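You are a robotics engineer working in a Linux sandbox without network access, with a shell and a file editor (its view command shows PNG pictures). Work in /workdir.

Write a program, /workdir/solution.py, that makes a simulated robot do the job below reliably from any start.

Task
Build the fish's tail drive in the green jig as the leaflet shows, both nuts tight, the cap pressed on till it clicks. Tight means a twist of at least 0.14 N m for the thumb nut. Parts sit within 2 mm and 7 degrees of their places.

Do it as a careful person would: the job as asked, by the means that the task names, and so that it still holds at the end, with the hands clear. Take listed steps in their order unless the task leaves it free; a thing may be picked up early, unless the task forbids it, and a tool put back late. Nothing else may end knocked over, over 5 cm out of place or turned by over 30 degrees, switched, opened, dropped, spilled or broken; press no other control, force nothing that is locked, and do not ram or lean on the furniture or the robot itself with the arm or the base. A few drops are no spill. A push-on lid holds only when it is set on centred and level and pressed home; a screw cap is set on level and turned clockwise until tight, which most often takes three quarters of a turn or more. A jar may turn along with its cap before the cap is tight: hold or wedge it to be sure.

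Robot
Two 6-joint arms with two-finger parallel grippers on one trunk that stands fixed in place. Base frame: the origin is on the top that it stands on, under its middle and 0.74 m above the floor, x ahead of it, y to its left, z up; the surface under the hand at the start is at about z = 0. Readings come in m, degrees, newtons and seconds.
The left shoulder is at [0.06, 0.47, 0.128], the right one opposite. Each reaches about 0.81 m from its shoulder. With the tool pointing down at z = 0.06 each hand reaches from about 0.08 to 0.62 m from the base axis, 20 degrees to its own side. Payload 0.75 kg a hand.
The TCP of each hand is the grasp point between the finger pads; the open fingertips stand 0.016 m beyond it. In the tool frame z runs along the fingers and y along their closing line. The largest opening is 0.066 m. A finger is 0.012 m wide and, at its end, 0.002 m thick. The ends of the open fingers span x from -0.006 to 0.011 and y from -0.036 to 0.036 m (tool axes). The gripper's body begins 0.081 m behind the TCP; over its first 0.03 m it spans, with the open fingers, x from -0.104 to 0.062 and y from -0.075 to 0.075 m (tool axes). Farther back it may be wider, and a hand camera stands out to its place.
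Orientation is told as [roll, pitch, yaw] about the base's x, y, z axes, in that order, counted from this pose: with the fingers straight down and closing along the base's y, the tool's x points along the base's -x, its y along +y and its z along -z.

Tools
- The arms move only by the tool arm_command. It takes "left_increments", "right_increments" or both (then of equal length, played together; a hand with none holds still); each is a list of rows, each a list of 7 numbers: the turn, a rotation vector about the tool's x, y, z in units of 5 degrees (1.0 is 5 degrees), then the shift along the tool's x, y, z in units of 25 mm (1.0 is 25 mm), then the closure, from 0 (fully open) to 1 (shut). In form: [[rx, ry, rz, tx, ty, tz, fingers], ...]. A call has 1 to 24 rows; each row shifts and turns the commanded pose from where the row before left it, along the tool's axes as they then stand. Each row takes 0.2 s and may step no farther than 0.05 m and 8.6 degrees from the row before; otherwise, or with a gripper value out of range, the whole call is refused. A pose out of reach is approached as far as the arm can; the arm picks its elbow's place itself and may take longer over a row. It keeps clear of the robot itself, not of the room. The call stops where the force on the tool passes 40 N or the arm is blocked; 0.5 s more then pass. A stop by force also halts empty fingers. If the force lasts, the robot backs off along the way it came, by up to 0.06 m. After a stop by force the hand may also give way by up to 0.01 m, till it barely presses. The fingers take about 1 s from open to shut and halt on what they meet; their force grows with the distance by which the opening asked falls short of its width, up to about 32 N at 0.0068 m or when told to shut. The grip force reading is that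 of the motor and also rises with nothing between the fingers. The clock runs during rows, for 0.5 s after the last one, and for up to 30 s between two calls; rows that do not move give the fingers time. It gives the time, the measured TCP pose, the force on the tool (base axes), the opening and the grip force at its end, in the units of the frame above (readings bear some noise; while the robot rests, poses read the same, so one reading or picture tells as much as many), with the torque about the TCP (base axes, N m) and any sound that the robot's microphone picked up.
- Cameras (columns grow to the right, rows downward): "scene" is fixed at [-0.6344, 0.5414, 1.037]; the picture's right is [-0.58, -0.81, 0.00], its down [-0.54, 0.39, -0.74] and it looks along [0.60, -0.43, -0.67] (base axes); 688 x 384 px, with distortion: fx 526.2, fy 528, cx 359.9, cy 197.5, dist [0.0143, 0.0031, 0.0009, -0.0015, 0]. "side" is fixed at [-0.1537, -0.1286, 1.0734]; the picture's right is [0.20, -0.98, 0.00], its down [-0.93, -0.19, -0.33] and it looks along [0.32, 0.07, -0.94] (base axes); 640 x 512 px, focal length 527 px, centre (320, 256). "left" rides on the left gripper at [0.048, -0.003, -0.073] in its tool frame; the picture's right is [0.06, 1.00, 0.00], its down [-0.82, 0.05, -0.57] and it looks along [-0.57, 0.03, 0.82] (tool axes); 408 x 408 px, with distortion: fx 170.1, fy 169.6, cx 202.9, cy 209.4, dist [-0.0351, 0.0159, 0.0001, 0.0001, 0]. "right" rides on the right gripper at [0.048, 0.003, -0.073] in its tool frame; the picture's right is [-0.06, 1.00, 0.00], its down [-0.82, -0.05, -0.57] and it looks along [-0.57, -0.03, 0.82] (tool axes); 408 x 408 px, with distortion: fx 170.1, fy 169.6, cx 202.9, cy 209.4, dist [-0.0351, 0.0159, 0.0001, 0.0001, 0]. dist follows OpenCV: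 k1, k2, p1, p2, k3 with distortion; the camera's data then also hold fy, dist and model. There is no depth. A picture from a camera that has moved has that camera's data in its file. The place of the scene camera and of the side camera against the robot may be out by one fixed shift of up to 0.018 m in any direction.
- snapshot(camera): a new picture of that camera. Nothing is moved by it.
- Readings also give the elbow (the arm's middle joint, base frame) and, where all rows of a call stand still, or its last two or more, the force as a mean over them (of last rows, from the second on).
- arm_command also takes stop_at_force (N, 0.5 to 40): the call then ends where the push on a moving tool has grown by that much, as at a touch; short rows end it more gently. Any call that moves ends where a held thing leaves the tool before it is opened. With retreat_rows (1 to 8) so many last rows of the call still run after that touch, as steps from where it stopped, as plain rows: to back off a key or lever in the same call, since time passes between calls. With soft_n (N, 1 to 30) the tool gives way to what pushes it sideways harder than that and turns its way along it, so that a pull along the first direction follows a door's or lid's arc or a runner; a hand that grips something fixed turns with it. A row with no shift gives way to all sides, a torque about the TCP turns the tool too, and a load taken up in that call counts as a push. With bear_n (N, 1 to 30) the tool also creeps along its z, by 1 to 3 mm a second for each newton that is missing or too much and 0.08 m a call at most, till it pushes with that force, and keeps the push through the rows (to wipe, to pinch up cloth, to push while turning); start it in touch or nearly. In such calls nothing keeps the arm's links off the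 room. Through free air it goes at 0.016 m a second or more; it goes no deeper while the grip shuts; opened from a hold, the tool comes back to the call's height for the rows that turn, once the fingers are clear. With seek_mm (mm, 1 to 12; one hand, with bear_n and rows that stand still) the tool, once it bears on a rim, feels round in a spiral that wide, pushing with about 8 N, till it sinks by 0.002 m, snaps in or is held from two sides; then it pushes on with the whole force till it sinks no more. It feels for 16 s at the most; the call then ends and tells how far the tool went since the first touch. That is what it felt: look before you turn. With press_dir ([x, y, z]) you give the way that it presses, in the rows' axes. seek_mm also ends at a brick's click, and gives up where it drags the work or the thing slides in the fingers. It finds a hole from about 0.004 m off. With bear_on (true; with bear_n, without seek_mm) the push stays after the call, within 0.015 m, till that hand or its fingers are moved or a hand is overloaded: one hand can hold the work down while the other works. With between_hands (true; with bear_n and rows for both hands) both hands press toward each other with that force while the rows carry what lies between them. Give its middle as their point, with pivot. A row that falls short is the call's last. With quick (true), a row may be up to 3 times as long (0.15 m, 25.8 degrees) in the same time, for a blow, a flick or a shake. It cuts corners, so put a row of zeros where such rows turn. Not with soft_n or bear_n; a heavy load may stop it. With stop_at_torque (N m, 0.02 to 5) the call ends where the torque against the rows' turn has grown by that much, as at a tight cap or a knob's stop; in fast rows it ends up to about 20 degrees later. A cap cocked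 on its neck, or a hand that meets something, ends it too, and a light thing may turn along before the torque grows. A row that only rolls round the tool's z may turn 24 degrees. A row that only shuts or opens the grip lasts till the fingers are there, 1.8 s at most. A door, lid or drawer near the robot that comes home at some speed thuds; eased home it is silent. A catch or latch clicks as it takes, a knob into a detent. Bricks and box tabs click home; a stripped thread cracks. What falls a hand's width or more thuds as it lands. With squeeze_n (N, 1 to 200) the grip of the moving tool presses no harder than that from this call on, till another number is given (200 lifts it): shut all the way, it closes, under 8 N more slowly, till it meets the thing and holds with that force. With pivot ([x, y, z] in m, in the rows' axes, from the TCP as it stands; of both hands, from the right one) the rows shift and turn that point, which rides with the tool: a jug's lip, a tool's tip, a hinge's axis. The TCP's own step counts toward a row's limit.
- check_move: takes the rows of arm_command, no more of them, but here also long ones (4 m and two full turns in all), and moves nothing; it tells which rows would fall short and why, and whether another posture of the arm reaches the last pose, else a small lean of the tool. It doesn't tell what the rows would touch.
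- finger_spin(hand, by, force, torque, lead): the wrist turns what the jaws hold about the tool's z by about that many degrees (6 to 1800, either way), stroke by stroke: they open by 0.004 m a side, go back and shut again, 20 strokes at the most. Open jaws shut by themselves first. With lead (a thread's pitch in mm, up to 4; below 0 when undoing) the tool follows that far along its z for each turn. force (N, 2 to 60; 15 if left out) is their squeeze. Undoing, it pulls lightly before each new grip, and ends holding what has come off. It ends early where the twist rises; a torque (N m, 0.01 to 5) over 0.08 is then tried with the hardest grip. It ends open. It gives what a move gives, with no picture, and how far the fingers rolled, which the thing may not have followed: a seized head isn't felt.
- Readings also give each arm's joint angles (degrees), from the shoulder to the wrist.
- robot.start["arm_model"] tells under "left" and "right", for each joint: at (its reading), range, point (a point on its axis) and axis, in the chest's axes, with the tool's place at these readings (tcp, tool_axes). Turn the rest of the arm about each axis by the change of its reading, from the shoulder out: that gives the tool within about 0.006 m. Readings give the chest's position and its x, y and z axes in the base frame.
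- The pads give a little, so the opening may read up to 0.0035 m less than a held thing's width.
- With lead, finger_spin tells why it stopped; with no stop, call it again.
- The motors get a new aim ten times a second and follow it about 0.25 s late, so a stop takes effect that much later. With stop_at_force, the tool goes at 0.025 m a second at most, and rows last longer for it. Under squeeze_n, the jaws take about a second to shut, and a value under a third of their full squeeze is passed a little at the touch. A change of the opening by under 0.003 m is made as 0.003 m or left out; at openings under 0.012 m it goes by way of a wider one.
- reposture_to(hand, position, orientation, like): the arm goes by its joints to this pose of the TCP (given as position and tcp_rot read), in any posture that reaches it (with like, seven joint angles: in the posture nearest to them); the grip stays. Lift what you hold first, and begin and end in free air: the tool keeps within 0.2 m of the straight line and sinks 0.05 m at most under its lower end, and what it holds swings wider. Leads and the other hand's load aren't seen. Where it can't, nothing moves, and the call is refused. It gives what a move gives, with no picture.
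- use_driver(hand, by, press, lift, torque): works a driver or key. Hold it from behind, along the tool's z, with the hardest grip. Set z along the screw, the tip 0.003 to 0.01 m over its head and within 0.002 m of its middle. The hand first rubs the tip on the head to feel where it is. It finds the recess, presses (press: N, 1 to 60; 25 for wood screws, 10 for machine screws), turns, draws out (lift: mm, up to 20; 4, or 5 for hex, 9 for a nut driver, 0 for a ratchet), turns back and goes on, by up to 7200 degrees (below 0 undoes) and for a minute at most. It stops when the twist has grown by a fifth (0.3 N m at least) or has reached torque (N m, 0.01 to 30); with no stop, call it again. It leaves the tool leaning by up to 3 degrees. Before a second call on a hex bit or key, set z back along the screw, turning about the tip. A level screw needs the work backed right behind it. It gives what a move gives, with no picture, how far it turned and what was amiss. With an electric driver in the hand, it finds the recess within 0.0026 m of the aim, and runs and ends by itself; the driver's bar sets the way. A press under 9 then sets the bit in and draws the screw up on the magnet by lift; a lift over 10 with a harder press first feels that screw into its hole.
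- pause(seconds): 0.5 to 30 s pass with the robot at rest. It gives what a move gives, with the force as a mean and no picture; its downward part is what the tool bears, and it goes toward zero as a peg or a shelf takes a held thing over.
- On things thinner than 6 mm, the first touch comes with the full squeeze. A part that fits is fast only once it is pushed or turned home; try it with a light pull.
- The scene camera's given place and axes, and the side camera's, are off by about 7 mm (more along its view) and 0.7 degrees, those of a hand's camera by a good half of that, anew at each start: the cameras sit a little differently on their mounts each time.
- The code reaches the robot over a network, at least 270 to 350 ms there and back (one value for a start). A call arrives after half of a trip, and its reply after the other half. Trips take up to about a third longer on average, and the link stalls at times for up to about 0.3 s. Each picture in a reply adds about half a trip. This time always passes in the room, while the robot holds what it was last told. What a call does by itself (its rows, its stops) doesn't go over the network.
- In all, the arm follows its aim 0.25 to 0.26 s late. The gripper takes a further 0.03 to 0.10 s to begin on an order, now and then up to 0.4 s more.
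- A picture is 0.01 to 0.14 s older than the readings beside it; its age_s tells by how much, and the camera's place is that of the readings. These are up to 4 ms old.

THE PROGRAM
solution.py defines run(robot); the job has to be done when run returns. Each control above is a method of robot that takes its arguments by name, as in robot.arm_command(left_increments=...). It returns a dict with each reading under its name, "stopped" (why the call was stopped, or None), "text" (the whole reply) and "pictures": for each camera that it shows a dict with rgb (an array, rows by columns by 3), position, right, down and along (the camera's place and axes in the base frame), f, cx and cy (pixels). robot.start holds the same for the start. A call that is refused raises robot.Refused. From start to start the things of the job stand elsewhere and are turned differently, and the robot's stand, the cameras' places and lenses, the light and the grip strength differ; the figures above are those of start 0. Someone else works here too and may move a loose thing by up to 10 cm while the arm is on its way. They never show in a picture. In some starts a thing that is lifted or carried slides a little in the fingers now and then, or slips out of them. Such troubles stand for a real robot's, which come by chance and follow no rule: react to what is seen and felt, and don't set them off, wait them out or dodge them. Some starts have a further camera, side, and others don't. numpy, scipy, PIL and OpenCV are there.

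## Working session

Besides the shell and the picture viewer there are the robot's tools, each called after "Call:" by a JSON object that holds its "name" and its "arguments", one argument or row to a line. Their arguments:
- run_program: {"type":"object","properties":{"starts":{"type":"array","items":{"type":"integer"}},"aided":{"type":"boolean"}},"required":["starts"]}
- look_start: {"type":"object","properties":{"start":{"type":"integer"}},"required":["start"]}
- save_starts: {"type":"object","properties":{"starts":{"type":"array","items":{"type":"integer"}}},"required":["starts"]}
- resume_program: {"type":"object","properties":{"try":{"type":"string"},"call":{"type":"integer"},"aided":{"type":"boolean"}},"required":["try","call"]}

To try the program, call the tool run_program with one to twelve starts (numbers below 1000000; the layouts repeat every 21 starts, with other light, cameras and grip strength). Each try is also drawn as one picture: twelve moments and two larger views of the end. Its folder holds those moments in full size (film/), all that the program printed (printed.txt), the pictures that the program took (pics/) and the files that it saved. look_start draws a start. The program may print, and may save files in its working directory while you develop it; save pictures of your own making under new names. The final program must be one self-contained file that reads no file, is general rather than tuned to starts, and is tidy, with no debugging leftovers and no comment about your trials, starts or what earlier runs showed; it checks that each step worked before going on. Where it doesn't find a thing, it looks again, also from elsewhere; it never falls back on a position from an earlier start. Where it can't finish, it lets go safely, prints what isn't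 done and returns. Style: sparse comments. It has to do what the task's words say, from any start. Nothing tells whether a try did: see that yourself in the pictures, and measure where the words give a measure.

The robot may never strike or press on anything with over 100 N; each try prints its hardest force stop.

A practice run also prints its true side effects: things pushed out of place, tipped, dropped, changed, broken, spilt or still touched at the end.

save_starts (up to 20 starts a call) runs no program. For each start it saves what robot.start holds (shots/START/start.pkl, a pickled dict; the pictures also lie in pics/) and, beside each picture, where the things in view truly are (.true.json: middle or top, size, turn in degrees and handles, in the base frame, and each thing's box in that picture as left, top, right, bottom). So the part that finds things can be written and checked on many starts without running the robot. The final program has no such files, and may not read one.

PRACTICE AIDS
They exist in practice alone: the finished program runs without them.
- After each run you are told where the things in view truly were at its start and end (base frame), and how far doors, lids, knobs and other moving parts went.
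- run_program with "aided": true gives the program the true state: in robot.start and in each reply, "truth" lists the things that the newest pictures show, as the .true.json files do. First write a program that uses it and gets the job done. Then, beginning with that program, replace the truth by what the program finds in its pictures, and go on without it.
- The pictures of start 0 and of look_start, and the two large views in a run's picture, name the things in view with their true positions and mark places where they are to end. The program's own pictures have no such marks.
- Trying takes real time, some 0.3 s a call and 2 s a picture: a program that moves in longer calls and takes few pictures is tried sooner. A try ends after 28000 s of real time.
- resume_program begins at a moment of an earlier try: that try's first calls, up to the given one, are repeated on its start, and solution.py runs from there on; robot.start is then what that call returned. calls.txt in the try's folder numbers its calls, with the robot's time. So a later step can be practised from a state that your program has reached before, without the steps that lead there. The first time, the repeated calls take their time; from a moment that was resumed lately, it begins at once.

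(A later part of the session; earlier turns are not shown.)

```bash
cd /workdir; cat src/c_parts.py
```

```text
def finger_mesh(side):
    # height, front edge, back edge, inner face, outer face
    levels = [(-84.1, 15.4, -24.6, 10.1, 25.0), (-59.4, 19.4, -18.7, 7.55, 25.0), (-57.2, 24.4, -23.7, 7.3, 25.0),
              (-54.1, 26.7, -25.9, 7.0, 25.6), (-50.6, 27.5, -25.9, 6.63, 25.5), (-47.0, 27.3, -24.7, 6.27, 24.9),
              (-43.5, 23.4, -23.3, 5.9, 24.3), (-38.9, 19.1, -21.5, 5.44, 25.95), (15.8, 8.42, -1.57, -0.18, 1.59)]
    loops = [lift([(front, side * inner), (front, side * outer), (back, side * outer), (back, side * inner)][::side], z)
             for z, front, back, inner, outer in levels]
    m = Mesh('black')
    for i, (lower, upper) in enumerate(zip(loops, loops[1:])):
        for k in range(4):
            m.quad('inner' if k == 3 else f'rim {i}', [lower[k], lower[(k + 1) % 4], upper[(k + 1) % 4], upper[k]])
    m.lid('tip', loops[-1])
    return m.finish()


def jig_mesh():
    m = Mesh('green')
    m.box('plate', -91.6, 91.6, -37.85, 37.85, 0.5, 10)
    for s in (-1, 1):
        m.box(f'wall {s}', s * 80.9, s * 86.65, -32.65, 32.65, 10, 15.4)
        for k in (-1, 1):
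            m.box(f'wall {s}', s * 50.3, s * 80.9, k * 26.9, k * 32.65, 10, 15.4)
        m.box(f'tab {s}', s * 91.6, s * 113.7, -12.1, 12.1, 0.5, 4.6)
    m.paint = 'none'
    for s in (-1, 1):
        m.lathe(f'screw {s}', s * 103.9, 0, [(4.6, 4.6), (4.6, 7.3)])
    return m.finish()


def pin(r, z0, z1):
    return [(r, z0), (r, z1 - 0.7), (r - 0.6, z1)]


def chassis_mesh():
    m = Mesh('grey')
    m.box('plate', -80, 80, -26.05, 26.05, 0, 4)
    for k in (-1, 1):
        m.box(f'rail {k}', -29.5, 29.5, k * 26.05, k * 23.1, 4, 12.3)
        m.lathe(f'post {k}', k * 71.1, 0, [(5.5, 4), (5.5, 28.9)])
        m.lathe('stop', 47.4, k * 8.4, [(1.8, 4), (1.8, 24)], 12)
        m.box('side', -61.1, -55.2, k * 10.8, k * 13.2, 4, 10.5)
        m.box('side', -36.4, -30.5, k * 10.8, k * 13.2, 4, 10.5)
        m.box('front', -30.5, -28.1, k * 4.8, k * 13.2, 4, 11)
    m.box('back', -63.5, -61.1, -13.2, 13.2, 4, 12)
    for x, foot, top in ((-12.5, 4, 15.6), (7.5, 11, 23.6), (34.5, 18.3, 28.6)):
        if foot > 4:
            m.lathe(f'boss {x}', x, 0, [(4.2, 4), (4.2, foot)])
        m.lathe(f'pin {x}', x, 0, pin(2, foot, top), 12)
    m.paint = 'steel'
    for k in (-1, 1):
        m.lathe(f'stud {k}', k * 71.1, 0, pin(2.8, 28.9, 46.9))
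    return m.finish()


def motor_mesh():
    def along(outline, *ends):
        return [np.c_[np.full(len(outline), x), outline[:, 0], outline[:, 1] + 7.5] for x in ends]

    def can(r, half):
        a = np.arcsin(half / r) * np.linspace(-1, 1, 4)
        side = r * np.c_[np.cos(a), np.sin(a)]
        return np.r_[side, -side]

    m = Mesh('red')
    m.loft('end', along(can(9.75, 7.3), -19.25, -15.3))
    m.paint = 'steel'
    m.loft('can', along(can(9.95, 7.5), -15.3, 9.5))
    m.loft('shaft', along(circle(1, 6), 9.5, 13.5))
    m.paint = 'brass'
    m.loft('pinion', along(circle(3.08, 10), 13.5, 19))
    return m.finish()


def gear_mesh(paint, teeth, pitch, top):
    m = Mesh(paint)
    outline = toothed(pitch - 1.05, pitch + 1, teeth)
    roots = np.stack([outline[0::4], outline[3::4]], 1).reshape(-1, 2)
    m.band('teeth', lift(outline, 0), lift(outline, 4.1))
    for k in range(0, len(outline), 4):
        m.quad('wheel', lift(outline[k:k + 4], 4.1))
    m.band('wheel', lift(roots, 4.1), lift(shrunk(roots, 4), 4.1))
    m.lid('wheel', lift(circle(pitch - 1, 16), 0)[::-1])
    m.ring('pinion', circle(5.25, 16), circle(2.15, 16), 4.1, top)
    return m.finish()


def sector_mesh():
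    m = Mesh('red')
    outline, apex = -toothed(21.05, 22.9, 360 / 8.15, -4, 9), (5.7, 0)
    loop = np.r_[outline, [apex]]
    m.band('teeth', lift(loop, 0), lift(loop, 3.8))
    for k in range(0, len(outline), 4):
        m.quad('sector', lift(outline[k:k + 4], 3.8))
        m.quad('sector', lift([apex, outline[k], outline[k + 3], outline[min(k + 4, len(outline) - 1)]], 3.8))
    m.lathe('hub', 0, 0, [(6.33, 0), (6.33, 17.8)])
    m.box('tail', 0, 16.8, -2.9, 2.9, 0, 3.75)
    m.box('square', -3.97, 3.97, -3.97, 3.97, 17.8, 24.5)
    m.lathe('peg', 0, 0, pin(2.35, 24.5, 33.7), 12)
    return m.finish()


def bridge_mesh():
    m = Mesh('grey')
    m.pierced('bar', 159.8, 23.95, 5.8, [(-71.1, circle(3.3, 16)), (34.5, circle(7.05, 16)), (71.1, circle(3.3, 16))])
    return m.finish()


def rest_mesh():
    m = Mesh('wood')
    for k in (-1, 1):
        m.box(f'foot {k}', k * 57.3, k * 47.7, -24.8, 24.8, 0, 12)
    m.box('spine', -47.7, 47.7, -8, 8, 0, 11)
    return m.finish()


def nut_mesh():
    m = Mesh('brass')
    m.lathe('collar', 0, 0, [(8.4, 0), (8.4, 4.3)])
    m.band('knurl', lift(circle(10.55, 24), 4.3), lift(circle(10.55, 24), 15.8), True)
    m.band('top', lift(circle(10.55, 24), 15.8), lift(circle(4.1, 24), 15.8))
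    m.paint = 'none'
    m.band('sink', lift(circle(4.1, 24), 15.8), lift(circle(3.25, 24), 14.9), True)
    m.band('bore', lift(circle(3.25, 24), 14.9), lift(circle(3.25, 24), 0), True)
    return m.finish()


def arm_mesh():
    m = Mesh('white')
    m.pierced('bar', 90, 16.3, 8.5, [(0, 4.05 * np.array([(1, 1), (-1, 1), (-1, -1), (1, -1.0)]))])
    for k in (-1, 1):
        m.lathe(f'peg {k}', k * 37, 0, pin(2.15, 8.5, 22.5), 12)
    return m.finish()


def cap_mesh():
    m = Mesh('blue')
    m.lathe('cap', 0, 0, [(7, 0), (7, 11.3), (5.5, 12.6)], 24)
    return m.finish()


def stand_mesh():
    m = Mesh('wood')
    m.box('block', -54.8, 54.8, -29.8, 29.8, 0, 12)
    m.paint = 'none'
    for k in (-1, 1):
        m.lathe('pin', k * 37, 0, [(1.8, 12), (1.8, 24)], 8)
    return m.finish()


def fin_mesh():
    def upright(outline, y):
        return np.array([(x, y, z) for x, z in outline])

    m = Mesh('orange')
    section = [(-5.9, 20), (5.9, 20), (5.9, 29.7), (4.5, 31.1), (-4.5, 31.1), (-5.9, 29.7)]
    m.loft('bar', [np.array([(x, y, z) for y, z in section]) for x in (-43.2, 43.2)])
    foot, tip, knee = (43, 31.1), (99.4, 162.6), (47.4, 142.6)
    half = [(0, 31.1), foot, tip, knee, (0, 133.5)]
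    for k in (-1, 1):
        m.lathe(f'socket {k}', k * 37, 0, [(5.5, 0), (5.5, 20)])
        m.loft(f'rib {k}', [lift(circle(1.45, 4, k * x, 0), z) for x, z in (foot, tip)])
        outline = np.array(half) * [k, 1]
        for side in (-1, 1):
            for piece in ([0, 1, 3, 4], [1, 2, 3, 3]):
                m.quad('sail', upright(outline[piece], -0.15 * side)[::side * k])
        for edge in (outline[2:4], outline[3:5]):
            m.quad('rim', np.r_[upright(edge, 0.15), upright(edge[::-1], -0.15)][::k])
    return m.finish()


def leaflet_mesh():
    m = Mesh('white')
    m.loft('card', [np.array([(x, -96, 0), (x, 96, 0), (x, 1, 265), (x, -1, 265)]) for x in (-210, 210)])
    return m.finish()


def foot_mesh():
    m = Mesh('none')
    m.loft('plate', [lift(circle(0.95 * 113, 8) @ spin(np.pi / 8)[:2, :2], z) for z in (0, 12)])
    m.lathe('column', 0, 0, [(68, 12), (68, 150)], 14)
    return m.finish()


def post_mesh():
    m = Mesh('none')
    m.lathe('post', 0, 0, [(45, 0), (45, 30), (24, 45), (24, 560)], 14)
    return m.finish()


FINGERS = [finger_mesh(1), finger_mesh(-1)]
MESH = dict(jig=jig_mesh(), chassis=chassis_mesh(), motor=motor_mesh(), crown=gear_mesh('white', 28, 13.05, 15.9),
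            middle=gear_mesh('blue', 32, 15, 15.1), sector=sector_mesh(), bridge=bridge_mesh(), rest=rest_mesh(),
            nut=nut_mesh(), arm=arm_mesh(), cap=cap_mesh(), stand=stand_mesh(), fin=fin_mesh(), leaflet=leaflet_mesh(),
            foot=foot_mesh(), post=post_mesh())
```

```bash
cd /workdir; cat src/h_sight.py src/k_find.py
```

```text
# ---------------------------------------------------------------- sight

def doubt(across, height, tilt, yaw):
    return np.array([across * MM, across * MM, height * MM, tilt * DEG, tilt * DEG, yaw * DEG])


class Body:
    """Meshes that move as one. Its pose is in the base frame, in the body that it sits on, or in the hand.

    One picture tells depth badly, so a fit may also take it for nearer or farther than it is, by about `depth`.
    """

    def __init__(self, members, pose, sigma=None, held=False, on=None, depth=1.2 * MM):
        self.members = members if isinstance(members, list) else [(members, np.eye(4))]
        self.pose, self.sigma, self.held, self.on, self.depth = pose, sigma, held, on, depth


def look(arm):
    view = View(arm.rig.ask('snapshot', camera=arm.hand)['pictures'][arm.hand])
    view.arm, view.q, view.gap = arm, arm.q, arm.gap
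    return register(view)


def register(view):
    """Gives the view what is known by now of its arm and camera."""
    arm = view.arm
    view.tool = arm.true(view.q)
    view.pose, view.blur = view.tool @ arm.mount, arm.blur
    if arm.table is not getattr(view, 'table', None):
        view.table, view.maps = arm.table, {}
    quads = np.concatenate([apply(T, mesh.faces) for mesh, T in zip(FINGERS, finger_poses(arm.mount, view.gap))])
    index, _ = raster(view, quads, (0, 0, view.w, view.h), 1)
    view.free = cv2.erode((index == 0).astype(np.float32), np.ones((5, 5), np.uint8))
    return view


def finger_poses(mount, gap):
    return [inv(mount) @ shift(y=side * gap / 2) for side in (1, -1)]


class FingerShot(Shot):
    """The fingers, as seen by a camera that sits a little off its given place."""

    def __init__(self, view):
        super().__init__(view, FINGERS, 2, (0, 130, view.w, 270))

    def mount(self, x):
        return shift(*x[:3]) @ self.view.arm.mount @ pose(turn(x[3:]))

    def poses(self, x):
        return finger_poses(self.mount(x), self.view.gap)


def calibrate_camera(arm, views):
    """Finds how the camera sits, and how sharp it is, from the fingers in its pictures."""
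    def likeness(x):
        return np.mean([match.share(0) + match.share(1) for match in (shot.match(x) for shot in shots)])

    shots, sigma = [FingerShot(view) for view in views], doubt(3, 5, 0.35, 0.35)
    x = max((fit([shot], sigma, None, (16, 11, 7, 4, 2))[0] for shot in shots), key=likeness)
    x = fit(shots, sigma, x, (2, 1))[0]
    scores = {}
    for blur in (0.5, 0.75, 1.0, 1.3, 1.7):
        for view in views:
            view.blur = blur
        scores[blur] = likeness(x)
    arm.mount, arm.blur = shots[0].mount(x), max(scores, key=scores.get)


class Sighting(Shot):
    """Fits bodies, and the tool's own small error, to a view. Only the first `framed` bodies set the window."""

    def __init__(self, view, bodies, framed=1, tool=doubt(0.7, 0.7, 0.2, 0.2), coarse=(), scales=(2, 1), start=None):
        self.bodies, self.firsts = bodies, np.cumsum([0] + [len(body.members) for body in bodies])
        super().__init__(view, [mesh for body in bodies for mesh, _ in body.members] + FINGERS, self.firsts[framed])
        loose = [body for body in bodies if body.sigma is not None]
        self.slots = [7 + 7 * loose.index(body) if body in loose else None for body in bodies]
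        spreads = [tool, [1.5 * MM]] + [s for body in loose for s in (body.sigma, [body.depth])]
        self.prior = block_diag(*(s if np.ndim(s) == 2 else np.diag(np.square(s)) for s in spreads))
        self.x, self.H = np.zeros(len(self.prior)), None
        if start is not None:
            self.x[7:13] = untwist(inv(bodies[0].pose) @ start)
        if coarse:
            self.view = painted(view, self.meshes[:self.framed])
            self.refine(coarse)
            self.view = view
        self.refine(scales)

    def refine(self, scales):
        self.x, self.H = fit([self], self.prior, self.x, scales)

    def placed(self, k, x=None):
        x = self.x if x is None else x
        body, slot = self.bodies[k], self.slots[k]
        T = body.pose @ twist(x[slot:slot + 6]) if slot else body.pose.copy()
        return self.placed(self.bodies.index(body.on), x) @ T if body.on else T

    def poses(self, x):
        mount = self.view.arm.mount
        eyes = inv(self.view.tool @ twist(x[:6]) @ mount), inv(mount)
        frames = [eyes[body.held] @ self.placed(k, x) for k, body in enumerate(self.bodies)]
        for T, slot in zip(frames, self.slots):
            if slot:
                T[:3, 3] *= 1 + x[slot + 6] / norm(T[:3, 3])
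        return [T @ local for T, body in zip(frames, self.bodies) for _, local in body.members] \
            + finger_poses(mount, self.view.gap + x[6])

    def seen(self, k=0):
        """The body's pose as this arm would have it from here."""
        return self.view.tool @ inv(self.view.tool @ twist(self.x[:6])) @ self.placed(k)

    def share(self, k=0):
        return self.last.share(self.firsts[k]) if self.last else 0.0

    def coloured(self):
        """How much of the first body shows the paints that it should have."""
        if not self.last:
            return 0.0
        (x0, y0, w, h), fine, paints = self.last.window, self.last.fine, self.meshes[0].paints
        index, found = self.last.index[fine // 2::fine, fine // 2::fine], [[0.0]]
        for paint in set(paints.tolist()) & set(PAINTS):
            inside = np.isin(index, np.flatnonzero(paints == paint) + 1)
            found.append(paint_map(self.view, paint)[y0:y0 + h, x0:x0 + w][inside] > 0)
        return np.concatenate(found).mean()

    def tool_weight(self):
        """Whitens the error of the tool's pose as the picture alone tells it."""
        H = self.H + block_diag(np.zeros((6, 6)), np.linalg.inv(self.prior[6:, 6:]))
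        H = H[:6, :6] - H[:6, 6:] @ np.linalg.solve(H[6:, 6:], H[6:, :6])
        spread = np.linalg.inv(H / 4 + np.diag(doubt(50, 50, 10, 10) ** -2.0)) + np.diag(doubt(0.2, 0.2, 0.06, 0.06) ** 2)
        return np.linalg.inv(np.linalg.cholesky(spread))


def coarse_scales(view, body):
    mesh = body.members[0][0]
    where = (view.tool @ body.pose if body.held else body.pose)[:3, 3]
    size = norm(mesh.high - mesh.low) * view.f / norm(view.pose[:3, 3] - where)
    return sorted({int(np.clip(size / parts, 2, 12)) for parts in (18, 36)}, reverse=True)


class Calibration:
    """The arms' errors and the jig's pose, from all sightings of the jig."""

    def __init__(self, arms, jig):
        self.arms, self.first, self.jig = arms, jig, jig
        self.x, self.records = np.zeros(3 + 18 * len(arms)), {}
        self.sigma = np.r_[0.05, 0.05, 0.3, np.tile(ARM_ERRORS, len(arms))]
        self.spread = np.diag(self.sigma ** 2)

    def add(self, sighting, jig):
        """Takes a sighting in which the jig was held fixed at that pose."""
        view = sighting.view
        self.records[view.arm.hand, view.q.tobytes()] = \
            view.arm, view.q, inv(jig) @ view.tool @ twist(sighting.x[:6]), sighting.tool_weight()

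    def slots(self, arm):
        return np.r_[:3, 3 + 18 * self.arms.index(arm) + np.arange(18)]

    def in_jig(self, arm, q, x):
        return inv(self.first @ flat(x[0], x[1], 0, x[2])) @ arm.true(q, x[3:])

    def solve(self, rounds=3):
        for _ in range(rounds):
            H, g = np.diag(self.sigma ** -2.0), -self.x / self.sigma ** 2
            for arm, q, T, weight in self.records.values():
                slots = self.slots(arm)
                r, J = jacobian(lambda x: weight @ untwist(inv(T) @ self.in_jig(arm, q, x)), self.x[slots])
                trust = 1 / (1 + r @ r / 12)
                H[np.ix_(slots, slots)] += trust * J.T @ J
                g[slots] -= trust * J.T @ r
            self.spread = np.linalg.inv(H)
            self.x = self.x + self.spread @ g
        self.jig = self.first @ flat(self.x[0], self.x[1], 0, self.x[2])
        for arm in self.arms:
            arm.errors = self.x[self.slots(arm)[3:]]

    def tool_doubt(self, arm, q):
        """How far the tool may be from where it is reckoned, against the jig."""
        slots = self.slots(arm)
        T = self.in_jig(arm, q, self.x[slots])
        J = jacobian(lambda x: untwist(inv(T) @ self.in_jig(arm, q, x)), self.x[slots])[1]
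        return np.hypot(np.sqrt(np.diag(J @ self.spread[np.ix_(slots, slots)] @ J.T)), doubt(0.4, 0.4, 0.15, 0.15))


def blobs(view, paint, height):
    """Outlines on a level at that height of the patches of one paint."""
    mask = (paint_map(view, paint) * view.free > 0.5).astype(np.uint8)
    labels = cv2.connectedComponents(cv2.morphologyEx(mask, cv2.MORPH_CLOSE, np.ones((3, 3), np.uint8)))[1]
    v, u = np.nonzero(labels)
    rays = view.rays(u, v)
    fall = -rays[:, 2] / np.linalg.norm(rays, axis=1)
    depth = (view.pose[2, 3] - height) / np.maximum(-rays[:, 2], 1e-3)
    spots, areas = view.pose[:2, 3] + rays[:, :2] * depth[:, None], (depth / view.f) ** 2 / np.maximum(-rays[:, 2], 1e-3)
    order = np.argsort(labels[v, u], kind='stable')
    for k in np.split(order, np.flatnonzero(np.diff(labels[v, u][order])) + 1):
        if len(k) >= 4 and fall[k].mean() > 0.5:
            yield spots[k], areas[k].sum()


def visible(view, body):
    """The part of a body that lies in the picture and is not hidden by the fingers."""
    local = apply(inv(view.pose) @ body.pose, body.members[0][0].cloud)
    u, v = view.project(local).round().clip(-1, 9999).astype(int).T
    inside = (local[:, 2] > 0.02) & (u >= 0) & (v >= 0) & (u < view.w) & (v < view.h)
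    return view.free[v[inside], u[inside]].sum() / len(local)


# ---------------------------------------------------------------- finding things

CELL = 0.008
GRID = np.stack(np.meshgrid(np.arange(-0.45, 0.75, CELL), np.arange(-0.7, 0.7, CELL)), -1)
# Paint, height and area (mm) of its patch, the turn that leaves the part alike, and the least score; big ones first.
SIGNS = dict(chassis=('grey', 6, 8000, 360, 0.47), bridge=('grey', 16, 4000, 360, 0.42),
             arm=('white', 7, 1600, 180, 0.55), middle=('blue', 5, 800, 0, 0.42), crown=('white', 5, 620, 0, 0.58),
             sector=('red', 8, 520, 360, 0.45), motor=('red', 9, 90, 360, 0.28), cap=('blue', 8, 210, 0, 0.5),
             nut=('brass', 10, 400, 0, 0.24), fin=('orange', 8, 14000, 180, 0.45), stand=('wood', 12, 6500, 180, 0.4))
# How else a part may come to lie: by how many degrees it has tipped, and toward which of its sides.
TUMBLES = dict(crown=[(127, 0), (180, 0)], middle=[(134, 0), (180, 0)], nut=[(90, 0), (180, 0)],
               cap=[(90, 0), (180, 0)], sector=[(94, 75), (94, -75), (116, 0), (125, 180)], arm=[(90, 90)],
               fin=[(92, 90)])
SUPPORTS = dict(bridge='rest', fin='stand')
LOOSE = ['fin', 'chassis', 'bridge', 'arm', 'middle', 'crown', 'sector', 'motor', 'cap', 'nut 1', 'nut 2']


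def printed_paper(view):
    light = tones(view.rgb)[..., 2]
    ink = smooth(np.abs(light - smooth(light, 2)) * view.free, 6)
    return paint_map(view, 'white') * np.minimum(ink / 0.025, 1)


def level_share(views, image_of, z):
    """For each cell of a level, the mean of what the views show there."""
    points = np.dstack([GRID, np.full(GRID.shape[:2], z)])
    found, seen = 0, 0.25
    for view in views:
        local = apply(inv(view.pose), points)
        lookup = np.where(local[..., 2:] > 0.03, view.project(local), -9).clip(-9, 9999).astype(np.float32)
        weight = np.minimum(1, 0.4 / np.linalg.norm(local, axis=2)) ** 3
        found += weight * cv2.remap(smooth(image_of(view), 1.5) * view.free, lookup, None, cv2.INTER_LINEAR)
        seen += weight * cv2.remap(view.free, lookup, None, cv2.INTER_LINEAR)
    return found / seen


def best_stand(layers):
    """Score and pose at which points, given as (map, points) for some levels, gather the most."""
    best = (-9.0, None)
    for yaw in np.arange(0, np.pi, 3 * DEG):
        total = 0
        for image, points in layers:
            cells = np.round(points @ spin(yaw)[:2, :2].T / CELL).astype(int)
            n = np.abs(cells).max()
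            kernel = np.zeros((2 * n + 1, 2 * n + 1), np.float32)
            np.add.at(kernel, (cells[:, 1] + n, cells[:, 0] + n), 1 / len(points))
            total = total + cv2.filter2D(image.astype(np.float32), -1, kernel, borderType=cv2.BORDER_CONSTANT)
        _, score, _, (u, v) = cv2.minMaxLoc(total)
        best = best_first([best, (score, flat(*GRID[v, u], 0, yaw))])[0]
    return best


def find_leaflet(views):
    def rows(y):
        return np.array([(x, k * y) for x in np.linspace(-0.2, 0.2, 21) for k in (-1, 1)])

    def bare(view):
        return paint_map(view, 'table')

    layers = [((level_share(views, printed_paper, z) - 2 * level_share(views, bare, z)) / 5, rows(0.096 - 0.362 * z))
              for z in (0.01, 0.05, 0.1, 0.16, 0.22)]
    return best_stand(layers + [(level_share(views, bare, 0), rows(0.106))])


def find_fin(views):
    layers = [(level_share(views, lambda view: paint_map(view, 'orange'), z + 0.012) / 6,
               np.c_[np.linspace(-1, 1, 15) * (0.027 + 0.42 * z), np.zeros(15)]) for z in np.arange(0.04, 0.15, 0.02)]
    score, T = best_stand(layers)
    return score, shift(z=0.012) @ T


def masked(view, bodies):
    """The view without the places where these bodies, each a (mesh, pose), show."""
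    quads = np.concatenate([apply(inv(view.pose) @ T, mesh.faces) for mesh, T in bodies])
    clear = (raster(view, quads, (0, 0, view.w, view.h), 1)[0] == 0).astype(np.float32)
    view = copy.copy(view)
    view.free = view.free * cv2.erode(clear, np.ones((3, 3), np.uint8))
    return view


def postures(name, spot, upset):
    """Poses of a part over a spot: upright and, if it may have been upset, each other way that it can lie."""
    ways = [(0, 0)] * (name != 'fin') + TUMBLES.get(name, []) * upset
    return [MESH[name].resting(turn([0, tilt * DEG, 0]) @ spin(-side * DEG), spot) for tilt, side in ways]


def sweep_of(name, T):
    """The turn on the table after which a part looks the same again."""
    return SIGNS[name][3] * DEG if abs(T[2, 2]) > 0.95 else 2 * np.pi


def candidates(views, name, upset):
    """Places on the table where that part seems to lie, as (score, pose), the likeliest first."""
    paint, height, usual, _, least = SIGNS[name]
    mesh, seeds, found = MESH[name], [], []
    size = norm(mesh.high[:2] - mesh.low[:2])
    for view in views:
        for spots, area in blobs(view, paint, height * MM):
            spot = spots.mean(0)
            if 0.25 < area / (usual * MM * MM) < 3.5 and -0.2 < spot[0] < 0.65 and abs(spot[1]) < 0.7:
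                seeds.append((norm(np.r_[spot, 0] - view.pose[:3, 3]), spot, view))
    for _, spot, view in sorted(seeds, key=cost_of):
        if sum(score > least and norm(apply(T, mesh.middle)[:2] - spot) < 0.015 + size / 3 for score, T in found) < 3:
            guesses = [shift(z=0.012 * (name == 'bridge')) @ T for T in postures(name, spot, upset)]
            score, T = best_first(search(view, mesh, T, 0.008 + size / 3, sweep_of(name, T))[0] for T in guesses)[0]
            if score > 0.9 * least:
                found.append(confirm(views, name, T))
    return best_first(place for place in found if place[0] > least)


def confirm(views, name, T):
    """Mean score and pose of a part in the views that show that place best."""
    mesh, sweep = MESH[name], min(sweep_of(name, T), 24 * DEG)
    weights = [max(visible(view, Body(mesh, T)) - 0.4, 0) * (0.3 / norm(view.pose[:3, 3] - T[:3, 3])) ** 3
               for view in views]
    votes = [(weights[k], *search(views[k], mesh, T, 0.012, sweep)[0])
             for k in np.argsort(weights)[::-1][:4] if weights[k] > 0.05]
    if not votes:
        return 0.0, T
    score = sum(weight * score for weight, score, _ in votes) / (sum(vote[0] for vote in votes) + 0.05)
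    return score, max(votes, key=lambda vote: vote[0] * vote[1] ** 3)[2]


class Finder(Table):
    """Finds the leaflet and the parts."""

    def cleared(self, views, name):
        """The views without the other things that are known."""
        bodies = [(MESH[kind(other)], T) for other, T in self.things.items() if other not in (name, SUPPORTS.get(name))]
        return [masked(register(view), bodies) for view in views]

    def find(self, name, views):
        views = self.cleared(views, name)
        if name == 'leaflet':
            found = [place for place in [find_leaflet(views)] if place[0] > 0.6]
        elif name == 'fin':
            score, T = find_fin(views)
            standing = [(confirm(views, name, T)[0] + 0.22, T)] if score > 0.25 else []
            found = best_first(standing + candidates(views, name, True))
        else:
            found = candidates(views, kind(name), False) or name in self.upset and candidates(views, kind(name), True) or []
        twins = [T for other, T in self.things.items() if other != name and kind(other) == kind(name)]
        for _, T in found:
            if all(norm(T[:2, 3] - twin[:2, 3]) > 0.018 for twin in twins):
                self.things[name] = T
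                if SUPPORTS.get(name) not in self.things:
                    self.note(name, T)
                return True
        return False

    def support(self, name):
        """What a loose part stands on, unless that is the table."""
        T = self.things.get(name)
        return SUPPORTS.get(name) if T is not None and T[2, 3] > 0.006 and not tumbled(T) else None

    def note(self, name, T):
        self.things[name] = T
        if self.support(name):
            self.things[SUPPORTS[name]] = flat(*T[:2, 3], 0, yaw_of(T))

    def take_stock(self):
        self.survey()
        for name in ('leaflet', 'fin'):
            self.find(name, self.views)
        if 'leaflet' not in self.things:
            raise Trouble('the leaflet is nowhere to be seen')
        for arm in self.arms:
            self.circle_jig(self.use(arm))
        self.things.pop('stand', None)
        for name in LOOSE:
            self.find(name, self.views)
        if 'stand' not in self.things:
            self.find('stand', self.views)
            self.upset.add('fin')
        # Only between the things that stand on it is the table known to be.
        self.area = Delaunay([T[:2, 3] for T in self.things.values()])
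```

```bash
cd /workdir; cat src/b_mesh.py src/d_fit.py
```

```text
# ---------------------------------------------------------------- meshes (sizes in mm)

class Mesh:
    """Quads, each with shading terms whose colours are fitted to the picture."""

    def __init__(self, paint):
        self.paint = paint
        self.faces, self.terms, self.paints = [], [], []

    def quad(self, group, corners, smooth=False):
        v = np.array(corners, float)
        n = np.cross(v[2] - v[0], v[3] - v[1])
        if norm(n) < 1e-9:
            return
        n /= norm(n)
        if smooth and abs(n[2]) < 0.95:
            terms = {(group, 'side'): 1.0, (group, 'x'): n[0], (group, 'y'): n[1]}
        else:
            terms = {(group, *np.round(n * 1.4).astype(int).tolist()): 1.0}
        self.faces.append(v * MM)
        self.terms.append(terms)
        self.paints.append(self.paint)

    def band(self, group, lower, upper, smooth=False):
        for i in range(len(lower)):
            j = (i + 1) % len(lower)
            self.quad(group, [lower[i], lower[j], upper[j], upper[i]], smooth)

    def lid(self, group, loop):
        for i in range(1, len(loop) - 1, 2):
            self.quad(group, [loop[0], loop[i], loop[i + 1], loop[min(i + 2, len(loop) - 1)]])

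    def loft(self, group, loops, smooth=False):
        for lower, upper in zip(loops, loops[1:]):
            self.band(group, lower, upper, smooth)
        self.lid(group, loops[-1])
        self.lid(group, loops[0][::-1])

    def box(self, group, x0, x1, y0, y1, z0, z1):
        (x0, x1), (y0, y1) = sorted((x0, x1)), sorted((y0, y1))
        outline = [(x0, y0), (x1, y0), (x1, y1), (x0, y1)]
        self.loft(group, [lift(outline, z0), lift(outline, z1)])

    def lathe(self, group, x, y, profile, n=16):
        self.loft(group, [lift(circle(r, n, x, y), z) for r, z in profile], True)

    def ring(self, group, outer, inner, z0, z1, smooth=True, walls=True):
        if walls:
            self.band(group, lift(outer, z0), lift(outer, z1), smooth)
        self.band(group, lift(outer, z1), lift(inner, z1))
        self.band(group + ' bore', lift(inner, z1), lift(inner, z0), smooth)
        self.band(group, lift(inner, z0), lift(outer, z0))

    def pierced(self, group, length, width, height, holes):
        """A bar along x; each hole is (x, outline about that x)."""
        rim = [(-length / 2, -width / 2), (length / 2, -width / 2), (length / 2, width / 2), (-length / 2, width / 2)]
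        self.band(group, lift(rim, 0), lift(rim, height))
        cuts = [-length / 2]
        for x, outline in holes:
            half = np.abs(outline).max() + 0.5
            cell = outline / np.abs(outline).max(1)[:, None] * [half, width / 2]
            self.ring(group, cell + [x, 0], outline + [x, 0], 0, height, len(outline) > 4, False)
            cuts += [x - half, x + half]
        cuts.append(length / 2)
        for x0, x1 in zip(cuts[::2], cuts[1::2]):
            self.quad(group, lift([(x0, -width / 2), (x1, -width / 2), (x1, width / 2), (x0, width / 2)], height))

    def finish(self):
        self.faces, self.paints = np.array(self.faces), np.array(self.paints)
        self.keys = list(dict.fromkeys(k for terms in self.terms for k in terms))
        self.shading = np.array([[terms.get(k, 0.0) for k in self.keys] for terms in self.terms], np.float32)
        _, first, group = np.unique(self.shading, axis=0, return_index=True, return_inverse=True)
        self.alike = first[group.ravel()]
        corners = self.faces.reshape(-1, 3)
        self.low, self.high = corners.min(0), corners.max(0)
        self.middle = (self.low + self.high) / 2
        self.points = np.unique(corners.round(4), axis=0)
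        pitch = np.clip(norm(self.high - self.low) / 25, 3 * MM, 15 * MM)
        cloud = [self.points]
        for a, b, c, d in self.faces:
            u, v = (np.linspace(0, 1, int(max(norm(p - q), norm(r - s)) / pitch) + 2)[:, None]
                    for p, q, r, s in ((a, b, d, c), (a, d, b, c)))
            cloud.append(((a + u * (b - a)) * (1 - v[:, None]) + (d + u * (c - d)) * v[:, None]).reshape(-1, 3))
        cloud = np.concatenate(cloud)
        self.cloud = cloud[np.unique(np.round(cloud / pitch), axis=0, return_index=True)[1]]
        return self

    def resting(self, R, spot):
        """The pose with that orientation in which it lies on the table with its middle over a spot."""
        return pose(R, (*(spot - (R @ self.middle)[:2]), -(self.points @ R[2]).min()))

    def turned(self, T, angle):
        """That pose, turned about the upright through its middle."""
        middle = apply(T, self.middle)
        return pose(spin(angle), middle) @ shift(*-middle) @ T


def lift(outline, z):
    return np.c_[np.asarray(outline, float), np.full(len(outline), float(z))]


def circle(r, n, x=0.0, y=0.0):
    a = np.arange(n) * 2 * np.pi / n
    r = r / np.cos(np.pi / n) ** (2 / 3)
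    return np.c_[x + r * np.cos(a), y + r * np.sin(a)]


def toothed(root, tip, teeth, first=0, count=None):
    steps = np.arange(first, first + (count or teeth))[:, None] + [-0.32, -0.15, 0.15, 0.32]
    a = steps.ravel() * 2 * np.pi / teeth
    return np.tile([root, tip, tip, root], len(steps))[:, None] * np.c_[np.cos(a), np.sin(a)]


def shrunk(outline, r):
    return r * outline / np.linalg.norm(outline, axis=1)[:, None]


# ---------------------------------------------------------------- rendering and model fitting

class View:
    """An undistorted picture."""

    def __init__(self, picture, blur=0.7):
        self.f, self.cx, self.cy = (float(picture[k]) for k in ('f', 'cx', 'cy'))
        rgb = np.asarray(picture['rgb'])[:, :, :3].astype(np.float32)
        self.h, self.w = rgb.shape[:2]
        ideal = np.array([[self.f, 0, self.cx], [0, self.f, self.cy], [0, 0, 1]])
        real = ideal.copy()
        real[1, 1] = picture.get('fy', self.f)
        maps = cv2.initUndistortRectifyMap(real, np.asarray(picture.get('dist', np.zeros(5)), float), None,
                                           ideal, (self.w, self.h), cv2.CV_32FC1)
        self.rgb = cv2.remap(rgb, *maps, cv2.INTER_CUBIC, borderMode=cv2.BORDER_REPLICATE)
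        axes = np.array([picture['right'], picture['down'], picture['along']], float).T
        u, _, vt = np.linalg.svd(axes)
        self.given = pose(u @ vt, picture['position'])
        self.blur, self.maps = blur, {}

    def project(self, points):
        points = np.asarray(points, float)
        return points[..., :2] / np.maximum(points[..., 2:], 1e-3) * self.f + [self.cx, self.cy]

    def rays(self, u, v):
        """Directions through pixels, in the base frame."""
        return np.c_[(u - self.cx) / self.f, (v - self.cy) / self.f, np.ones(len(u))] @ self.pose[:3, :3].T

    def window(self, points, margin):
        points = points[points[:, 2] > 0.01]
        if not len(points):
            return None
        uv = self.project(points)
        x0, y0 = np.maximum(np.floor(uv.min(0) - margin), 0).astype(int)
        x1, y1 = np.minimum(np.ceil(uv.max(0) + margin), [self.w, self.h]).astype(int)
        return (x0, y0, x1 - x0, y1 - y0) if min(x1 - x0, y1 - y0) > 4 else None


def spread(counts):
    owner = np.repeat(np.arange(len(counts)), counts)
    return owner, np.arange(len(owner)) - np.repeat(np.cumsum(counts) - counts, counts)


def raster(view, quads, window, fine):
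    """Index of the nearest quad (0 for none, else index + 1) and inverse depth, at `fine` samples a pixel."""
    w, h = int(window[2] * fine), int(window[3] * fine)
    step = 1 / (fine * view.f)
    x0 = (window[0] - 0.5 - view.cx) / view.f + step / 2
    y0 = (window[1] - 0.5 - view.cy) / view.f + step / 2
    normal = np.cross(quads[:, 2] - quads[:, 0], quads[:, 3] - quads[:, 1])
    offset = (normal * quads[:, 0]).sum(1)
    shown = np.flatnonzero((offset < -1e-13) & (quads[:, :, 2].max(1) > 0.005))
    q, plane = quads[shown], normal[shown] / offset[shown, None]
    rows = (q[:, :, 1] / np.maximum(q[:, :, 2], 1e-6) - y0) / step
    behind = q[:, :, 2].min(1) < 0.001
    top = np.where(behind, 0, np.ceil(rows.min(1)).clip(0, h)).astype(int)
    end = np.where(behind, h, (np.floor(rows.max(1)) + 1).clip(0, h)).astype(int)
    face, row = spread(np.maximum(end - top, 0))
    row += top[face]
    y = y0 + row * step
    edges = np.cross(np.roll(q, -1, 1), q)[face]
    a, rest = edges[:, :, 0], edges[:, :, 1] * y[:, None] + edges[:, :, 2]
    a = np.where(np.abs(a) < 1e-20, 1e-20, a)
    bound = np.where(np.abs(edges).sum(2) > 0, (-rest / a - x0) / step, -1.0)
    left = np.ceil(np.where(a > 0, bound, -1).max(1)).clip(0, w).astype(int)
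    right = (np.floor(np.where(a < 0, bound, w).min(1)) + 1).clip(0, w).astype(int)
    counts = np.maximum(right - left, 0)
    near = plane[face, 0] * (x0 + left * step) + plane[face, 1] * y + plane[face, 2]
    start = (np.clip(near * 2 ** 24, 0, 2 ** 40).astype(np.int64) << 14) + shown[face] + 1
    slope = np.clip(plane[face, 0] * step * 2 ** 24, -2 ** 30, 2 ** 30).astype(np.int64) << 14
    buffer = np.zeros(w * h, np.int64)
    for some in np.array_split(np.arange(len(counts)), counts.sum() // 100000 + 1):
        span, run = spread(counts[some])
        np.maximum.at(buffer, (row[some] * w + left[some])[span] + run, start[some][span] + slope[some][span] * run)
    buffer = buffer.reshape(h, w)
    return (buffer & 0x3FFF).astype(np.int32), (buffer >> 14).astype(np.float32) / 2 ** 24


def smooth(image, sigma):
    if sigma < 0.2:
        return image
    return cv2.GaussianBlur(image, (0, 0), sigma, borderType=cv2.BORDER_REPLICATE).reshape(image.shape)


class Match:
    """Compares the edges of rendered bodies, each a (mesh, pose in the camera), with a picture."""

    def __init__(self, view, bodies, window, scale=1, fine=3):
        self.view, self.bodies, self.scale, self.fine = view, bodies, scale, fine
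        x0, y0 = window[:2]
        self.w, self.h = w, h = max(window[2] // scale, 1), max(window[3] // scale, 1)
        self.window = (x0, y0, w * scale, h * scale)
        quads = np.concatenate([apply(T, mesh.faces) for mesh, T in bodies])
        index, self.nearness = raster(view, quads, self.window, fine / scale + 1e-9)
        starts = np.cumsum([1] + [len(mesh.faces) for mesh, _ in bodies])
        self.alike = np.concatenate([[0]] + [mesh.alike + k for (mesh, _), k in zip(bodies, starts)]).astype(np.int32)
        self.index = self.alike[index]
        self.owner = np.r_[-1, np.repeat(np.arange(len(bodies)), [len(mesh.faces) for mesh, _ in bodies])]
        self.shading = sparse.block_diag([np.zeros((1, 1))] + [m.shading for m, _ in bodies], 'csr', np.float32)
        self.picture = cv2.resize(view.rgb[y0:y0 + h * scale, x0:x0 + w * scale], (w, h),
                                  interpolation=cv2.INTER_AREA)
        self.sigma = np.hypot(view.blur / scale, 0.5)
        self.edges = self.find_edges()
        marks = np.zeros(h * w, np.uint8)
        for edge in self.edges:
            marks[edge[0]] = 1
        self.used = np.flatnonzero(cv2.dilate(marks.reshape(h, w), np.ones((5, 5), np.uint8)))
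        self.solve_colours()

    def find_edges(self):
        found = []
        for axis, (dy, dx) in enumerate(((0, 1), (1, 0))):
            rows, cols = self.index.shape
            y, x = np.nonzero(self.index[:rows - dy, :cols - dx] != self.index[dy:, dx:])
            a, b = self.index[y, x], self.index[y + dy, x + dx]
            na, nb = self.nearness[y, x], self.nearness[y + dy, x + dx]
            owner = self.owner[np.where(na > nb, a, b)]
            u = (x + 0.5 + dx / 2) * self.scale / self.fine + self.window[0] - 0.5
            v = (y + 0.5 + dy / 2) * self.scale / self.fine + self.window[1] - 0.5
            cell = y // self.fine * self.w + x // self.fine
            across = (x + dx) // self.fine + (y + dy) // self.fine * self.w
            found.append((cell, across, a, b, owner, (u - self.view.cx) / self.view.f,
                          (v - self.view.cy) / self.view.f, np.maximum(na, nb), axis))
        return found

    def band_pass(self, image, sigma):
        low = smooth(image, sigma)
        return (low - smooth(low, 1.6)).reshape(self.w * self.h, -1)[self.used]

    def coverage(self):
        n = self.fine
        by_pixel = self.index.reshape(self.h, n, self.w, n).transpose(0, 2, 1, 3).ravel()
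        return sparse.csr_matrix((np.full(len(by_pixel), 1 / n ** 2, np.float32), by_pixel,
                                  np.arange(0, len(by_pixel) + 1, n * n)), (self.w * self.h, len(self.owner)))

    def solve_colours(self):
        self.seen = self.band_pass(self.picture, 0.5)
        self.colours = np.zeros((len(self.owner), 3), np.float32)
        self.error, self.weight, self.noise = self.seen, np.ones(len(self.used), np.float32), 1.0
        terms = (self.coverage() @ self.shading).tocsc()
        present = np.flatnonzero(np.diff(terms.indptr))
        if not len(present) or len(self.used) < 20:
            return
        basis = np.hstack([self.band_pass(terms[:, some].toarray(order='C').reshape(self.h, self.w, -1), self.sigma)
                           for some in np.array_split(present, len(present) // 16 + 1)])
        for _ in range(3):
            weighted = basis.T * self.weight
            solution = np.linalg.solve(weighted @ basis + 0.01 * np.eye(len(present)), weighted @ self.seen)
            self.error = self.seen - basis @ solution.astype(np.float32)
            power = (self.error ** 2).mean(1)
            self.noise = max(float(np.sqrt(np.median(power))) * 1.3, 0.15)
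            local = np.zeros(self.h * self.w, np.float32)
            local[self.used] = power
            local = smooth(local.reshape(self.h, self.w), 1.2).ravel()[self.used]
            self.weight = 1 / (1 + local / (2 * self.noise) ** 2)
        self.colours = (self.shading[:, present] @ solution).astype(np.float32)

    def slopes(self, body):
        """Change of the band-passed rendering with a twist of that body in the camera frame."""
        total = np.zeros((self.h * self.w, 18), np.float32)
        for cell, across, a, b, owner, x, y, near, axis in self.edges:
            k = np.flatnonzero(owner == body)
            x, y, near, zero = x[k], y[k], near[k], np.zeros(len(k))
            flow = ([near, zero, -x * near, -x * y, 1 + x * x, -y] if axis == 0 else
                    [zero, near, -y * near, -1 - y * y, x * y, x])
            jump = (self.colours[a[k]] - self.colours[b[k]]) * (self.view.f / self.scale / self.fine / 2)
            change = (jump[:, :, None] * np.stack(flow, 1)[:, None, :]).reshape(-1, 18).astype(np.float32)
            both = sparse.csc_matrix((np.ones(2 * len(k), np.float32), np.c_[cell[k], across[k]].ravel(),
                                      np.arange(0, 2 * len(k) + 1, 2)), (self.h * self.w, len(k)))
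            total += both @ change
        return self.band_pass(total.reshape(self.h, self.w, 18), self.sigma).reshape(-1, 6)

    def gain(self):
        """Edge energy that the rendering explains."""
        return float((self.seen ** 2).sum() - (self.error ** 2).sum())

    def lead(self, other):
        """From 1, if the picture sides with this rendering wherever the two differ, down to -1."""
        difference = np.zeros((self.h * self.w, 3), np.float32)
        difference[self.used] += self.seen - self.error
        difference[other.used] -= other.seen - other.error
        return (self.gain() - other.gain()) / float((difference ** 2).sum() + 1)

    def share(self, body):
        """Part of the edge energy along that body's edges that the rendering explains."""
        near = np.zeros(self.h * self.w, np.float32)
        for edge in self.edges:
            near[edge[0][edge[4] == body]] = 1
        near = cv2.dilate(near.reshape(self.h, self.w), np.ones((3, 3), np.uint8)).ravel()[self.used]
        return float(1 - (near @ (self.error ** 2).sum(1) + 1) / (near @ (self.seen ** 2).sum(1) + 1))


class Shot:
    """A view and the meshes in it, of which the first few set the window."""

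    def __init__(self, view, meshes, framed, limit=None):
        self.view, self.meshes, self.framed, self.limit, self.last = view, meshes, framed, limit, None

    def poses(self, x):
        """The meshes' poses in the camera for these values of the unknowns."""
        raise NotImplementedError

    def match(self, x, scale=1, window=None):
        placed = self.poses(x)
        window = window or self.frame(x, scale)
        if window is None:
            return None
        fine = 4 if window[2] * window[3] < 12000 * scale ** 2 else 3
        return Match(self.view, list(zip(self.meshes, placed)), window, scale, fine)

    def frame(self, x, scale=1):
        placed = self.poses(x)
        points = np.concatenate([apply(placed[i], self.meshes[i].points) for i in range(self.framed)])
        window = self.view.window(points, 5 * scale + 2)
        if window and self.limit:
            x0, y0 = np.maximum(window[:2], self.limit[:2])
            x1, y1 = np.minimum(np.add(window[:2], window[2:]), np.add(self.limit[:2], self.limit[2:]))
            window = (x0, y0, x1 - x0, y1 - y0) if min(x1 - x0, y1 - y0) > 4 else None
        return window

    def equations(self, x, scale):
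        self.last = match = self.match(x, scale)
        if match is None or len(match.used) < 20:
            return 0.0, 0.0
        placed = self.poses(x)
        moved = [self.poses(x + 1e-6 * e) for e in np.eye(len(x))]
        J = np.zeros((3 * len(match.used), len(x)), np.float32)
        for body, T in enumerate(placed):
            D = np.array([m[body] @ inv(T) - np.eye(4) for m in moved]) / 1e-6
            chain = np.stack([D[:, 0, 3], D[:, 1, 3], D[:, 2, 3], D[:, 2, 1], D[:, 0, 2], D[:, 1, 0]])
            if np.abs(chain).max() > 1e-4:
                J += match.slopes(body) @ chain.astype(np.float32)
        # Neighbouring pixels and the three colours are far from independent.
        weighted = J.T * (np.repeat(match.weight, 3) / (match.noise ** 2 * 40))
        return (weighted @ J).astype(float), (weighted @ match.error.ravel()).astype(float)


def fit(shots, sigma, start=None, scales=(2, 1), rounds=8):
    """Gauss-Newton for unknowns with a prior of zero and the given spread; gives them and their information."""
    sigma = np.asarray(sigma, float)
    prior = np.diag(sigma ** -2.0) if sigma.ndim == 1 else np.linalg.inv(sigma)
    x = np.zeros(len(sigma)) if start is None else np.array(start, float)
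    H = np.zeros_like(prior)
    for scale in scales:
        for _ in range(rounds):
            parts = [shot.equations(x, scale) for shot in shots]
            H = sum(p[0] for p in parts) + np.zeros_like(prior)
            step = np.linalg.solve(H + prior, sum(p[1] for p in parts) - prior @ x)
            x = x + 1.2 * step
            if step @ (H + prior) @ step < (0.5 if scale == scales[-1] else 3.0):
                break
    return x, H
```

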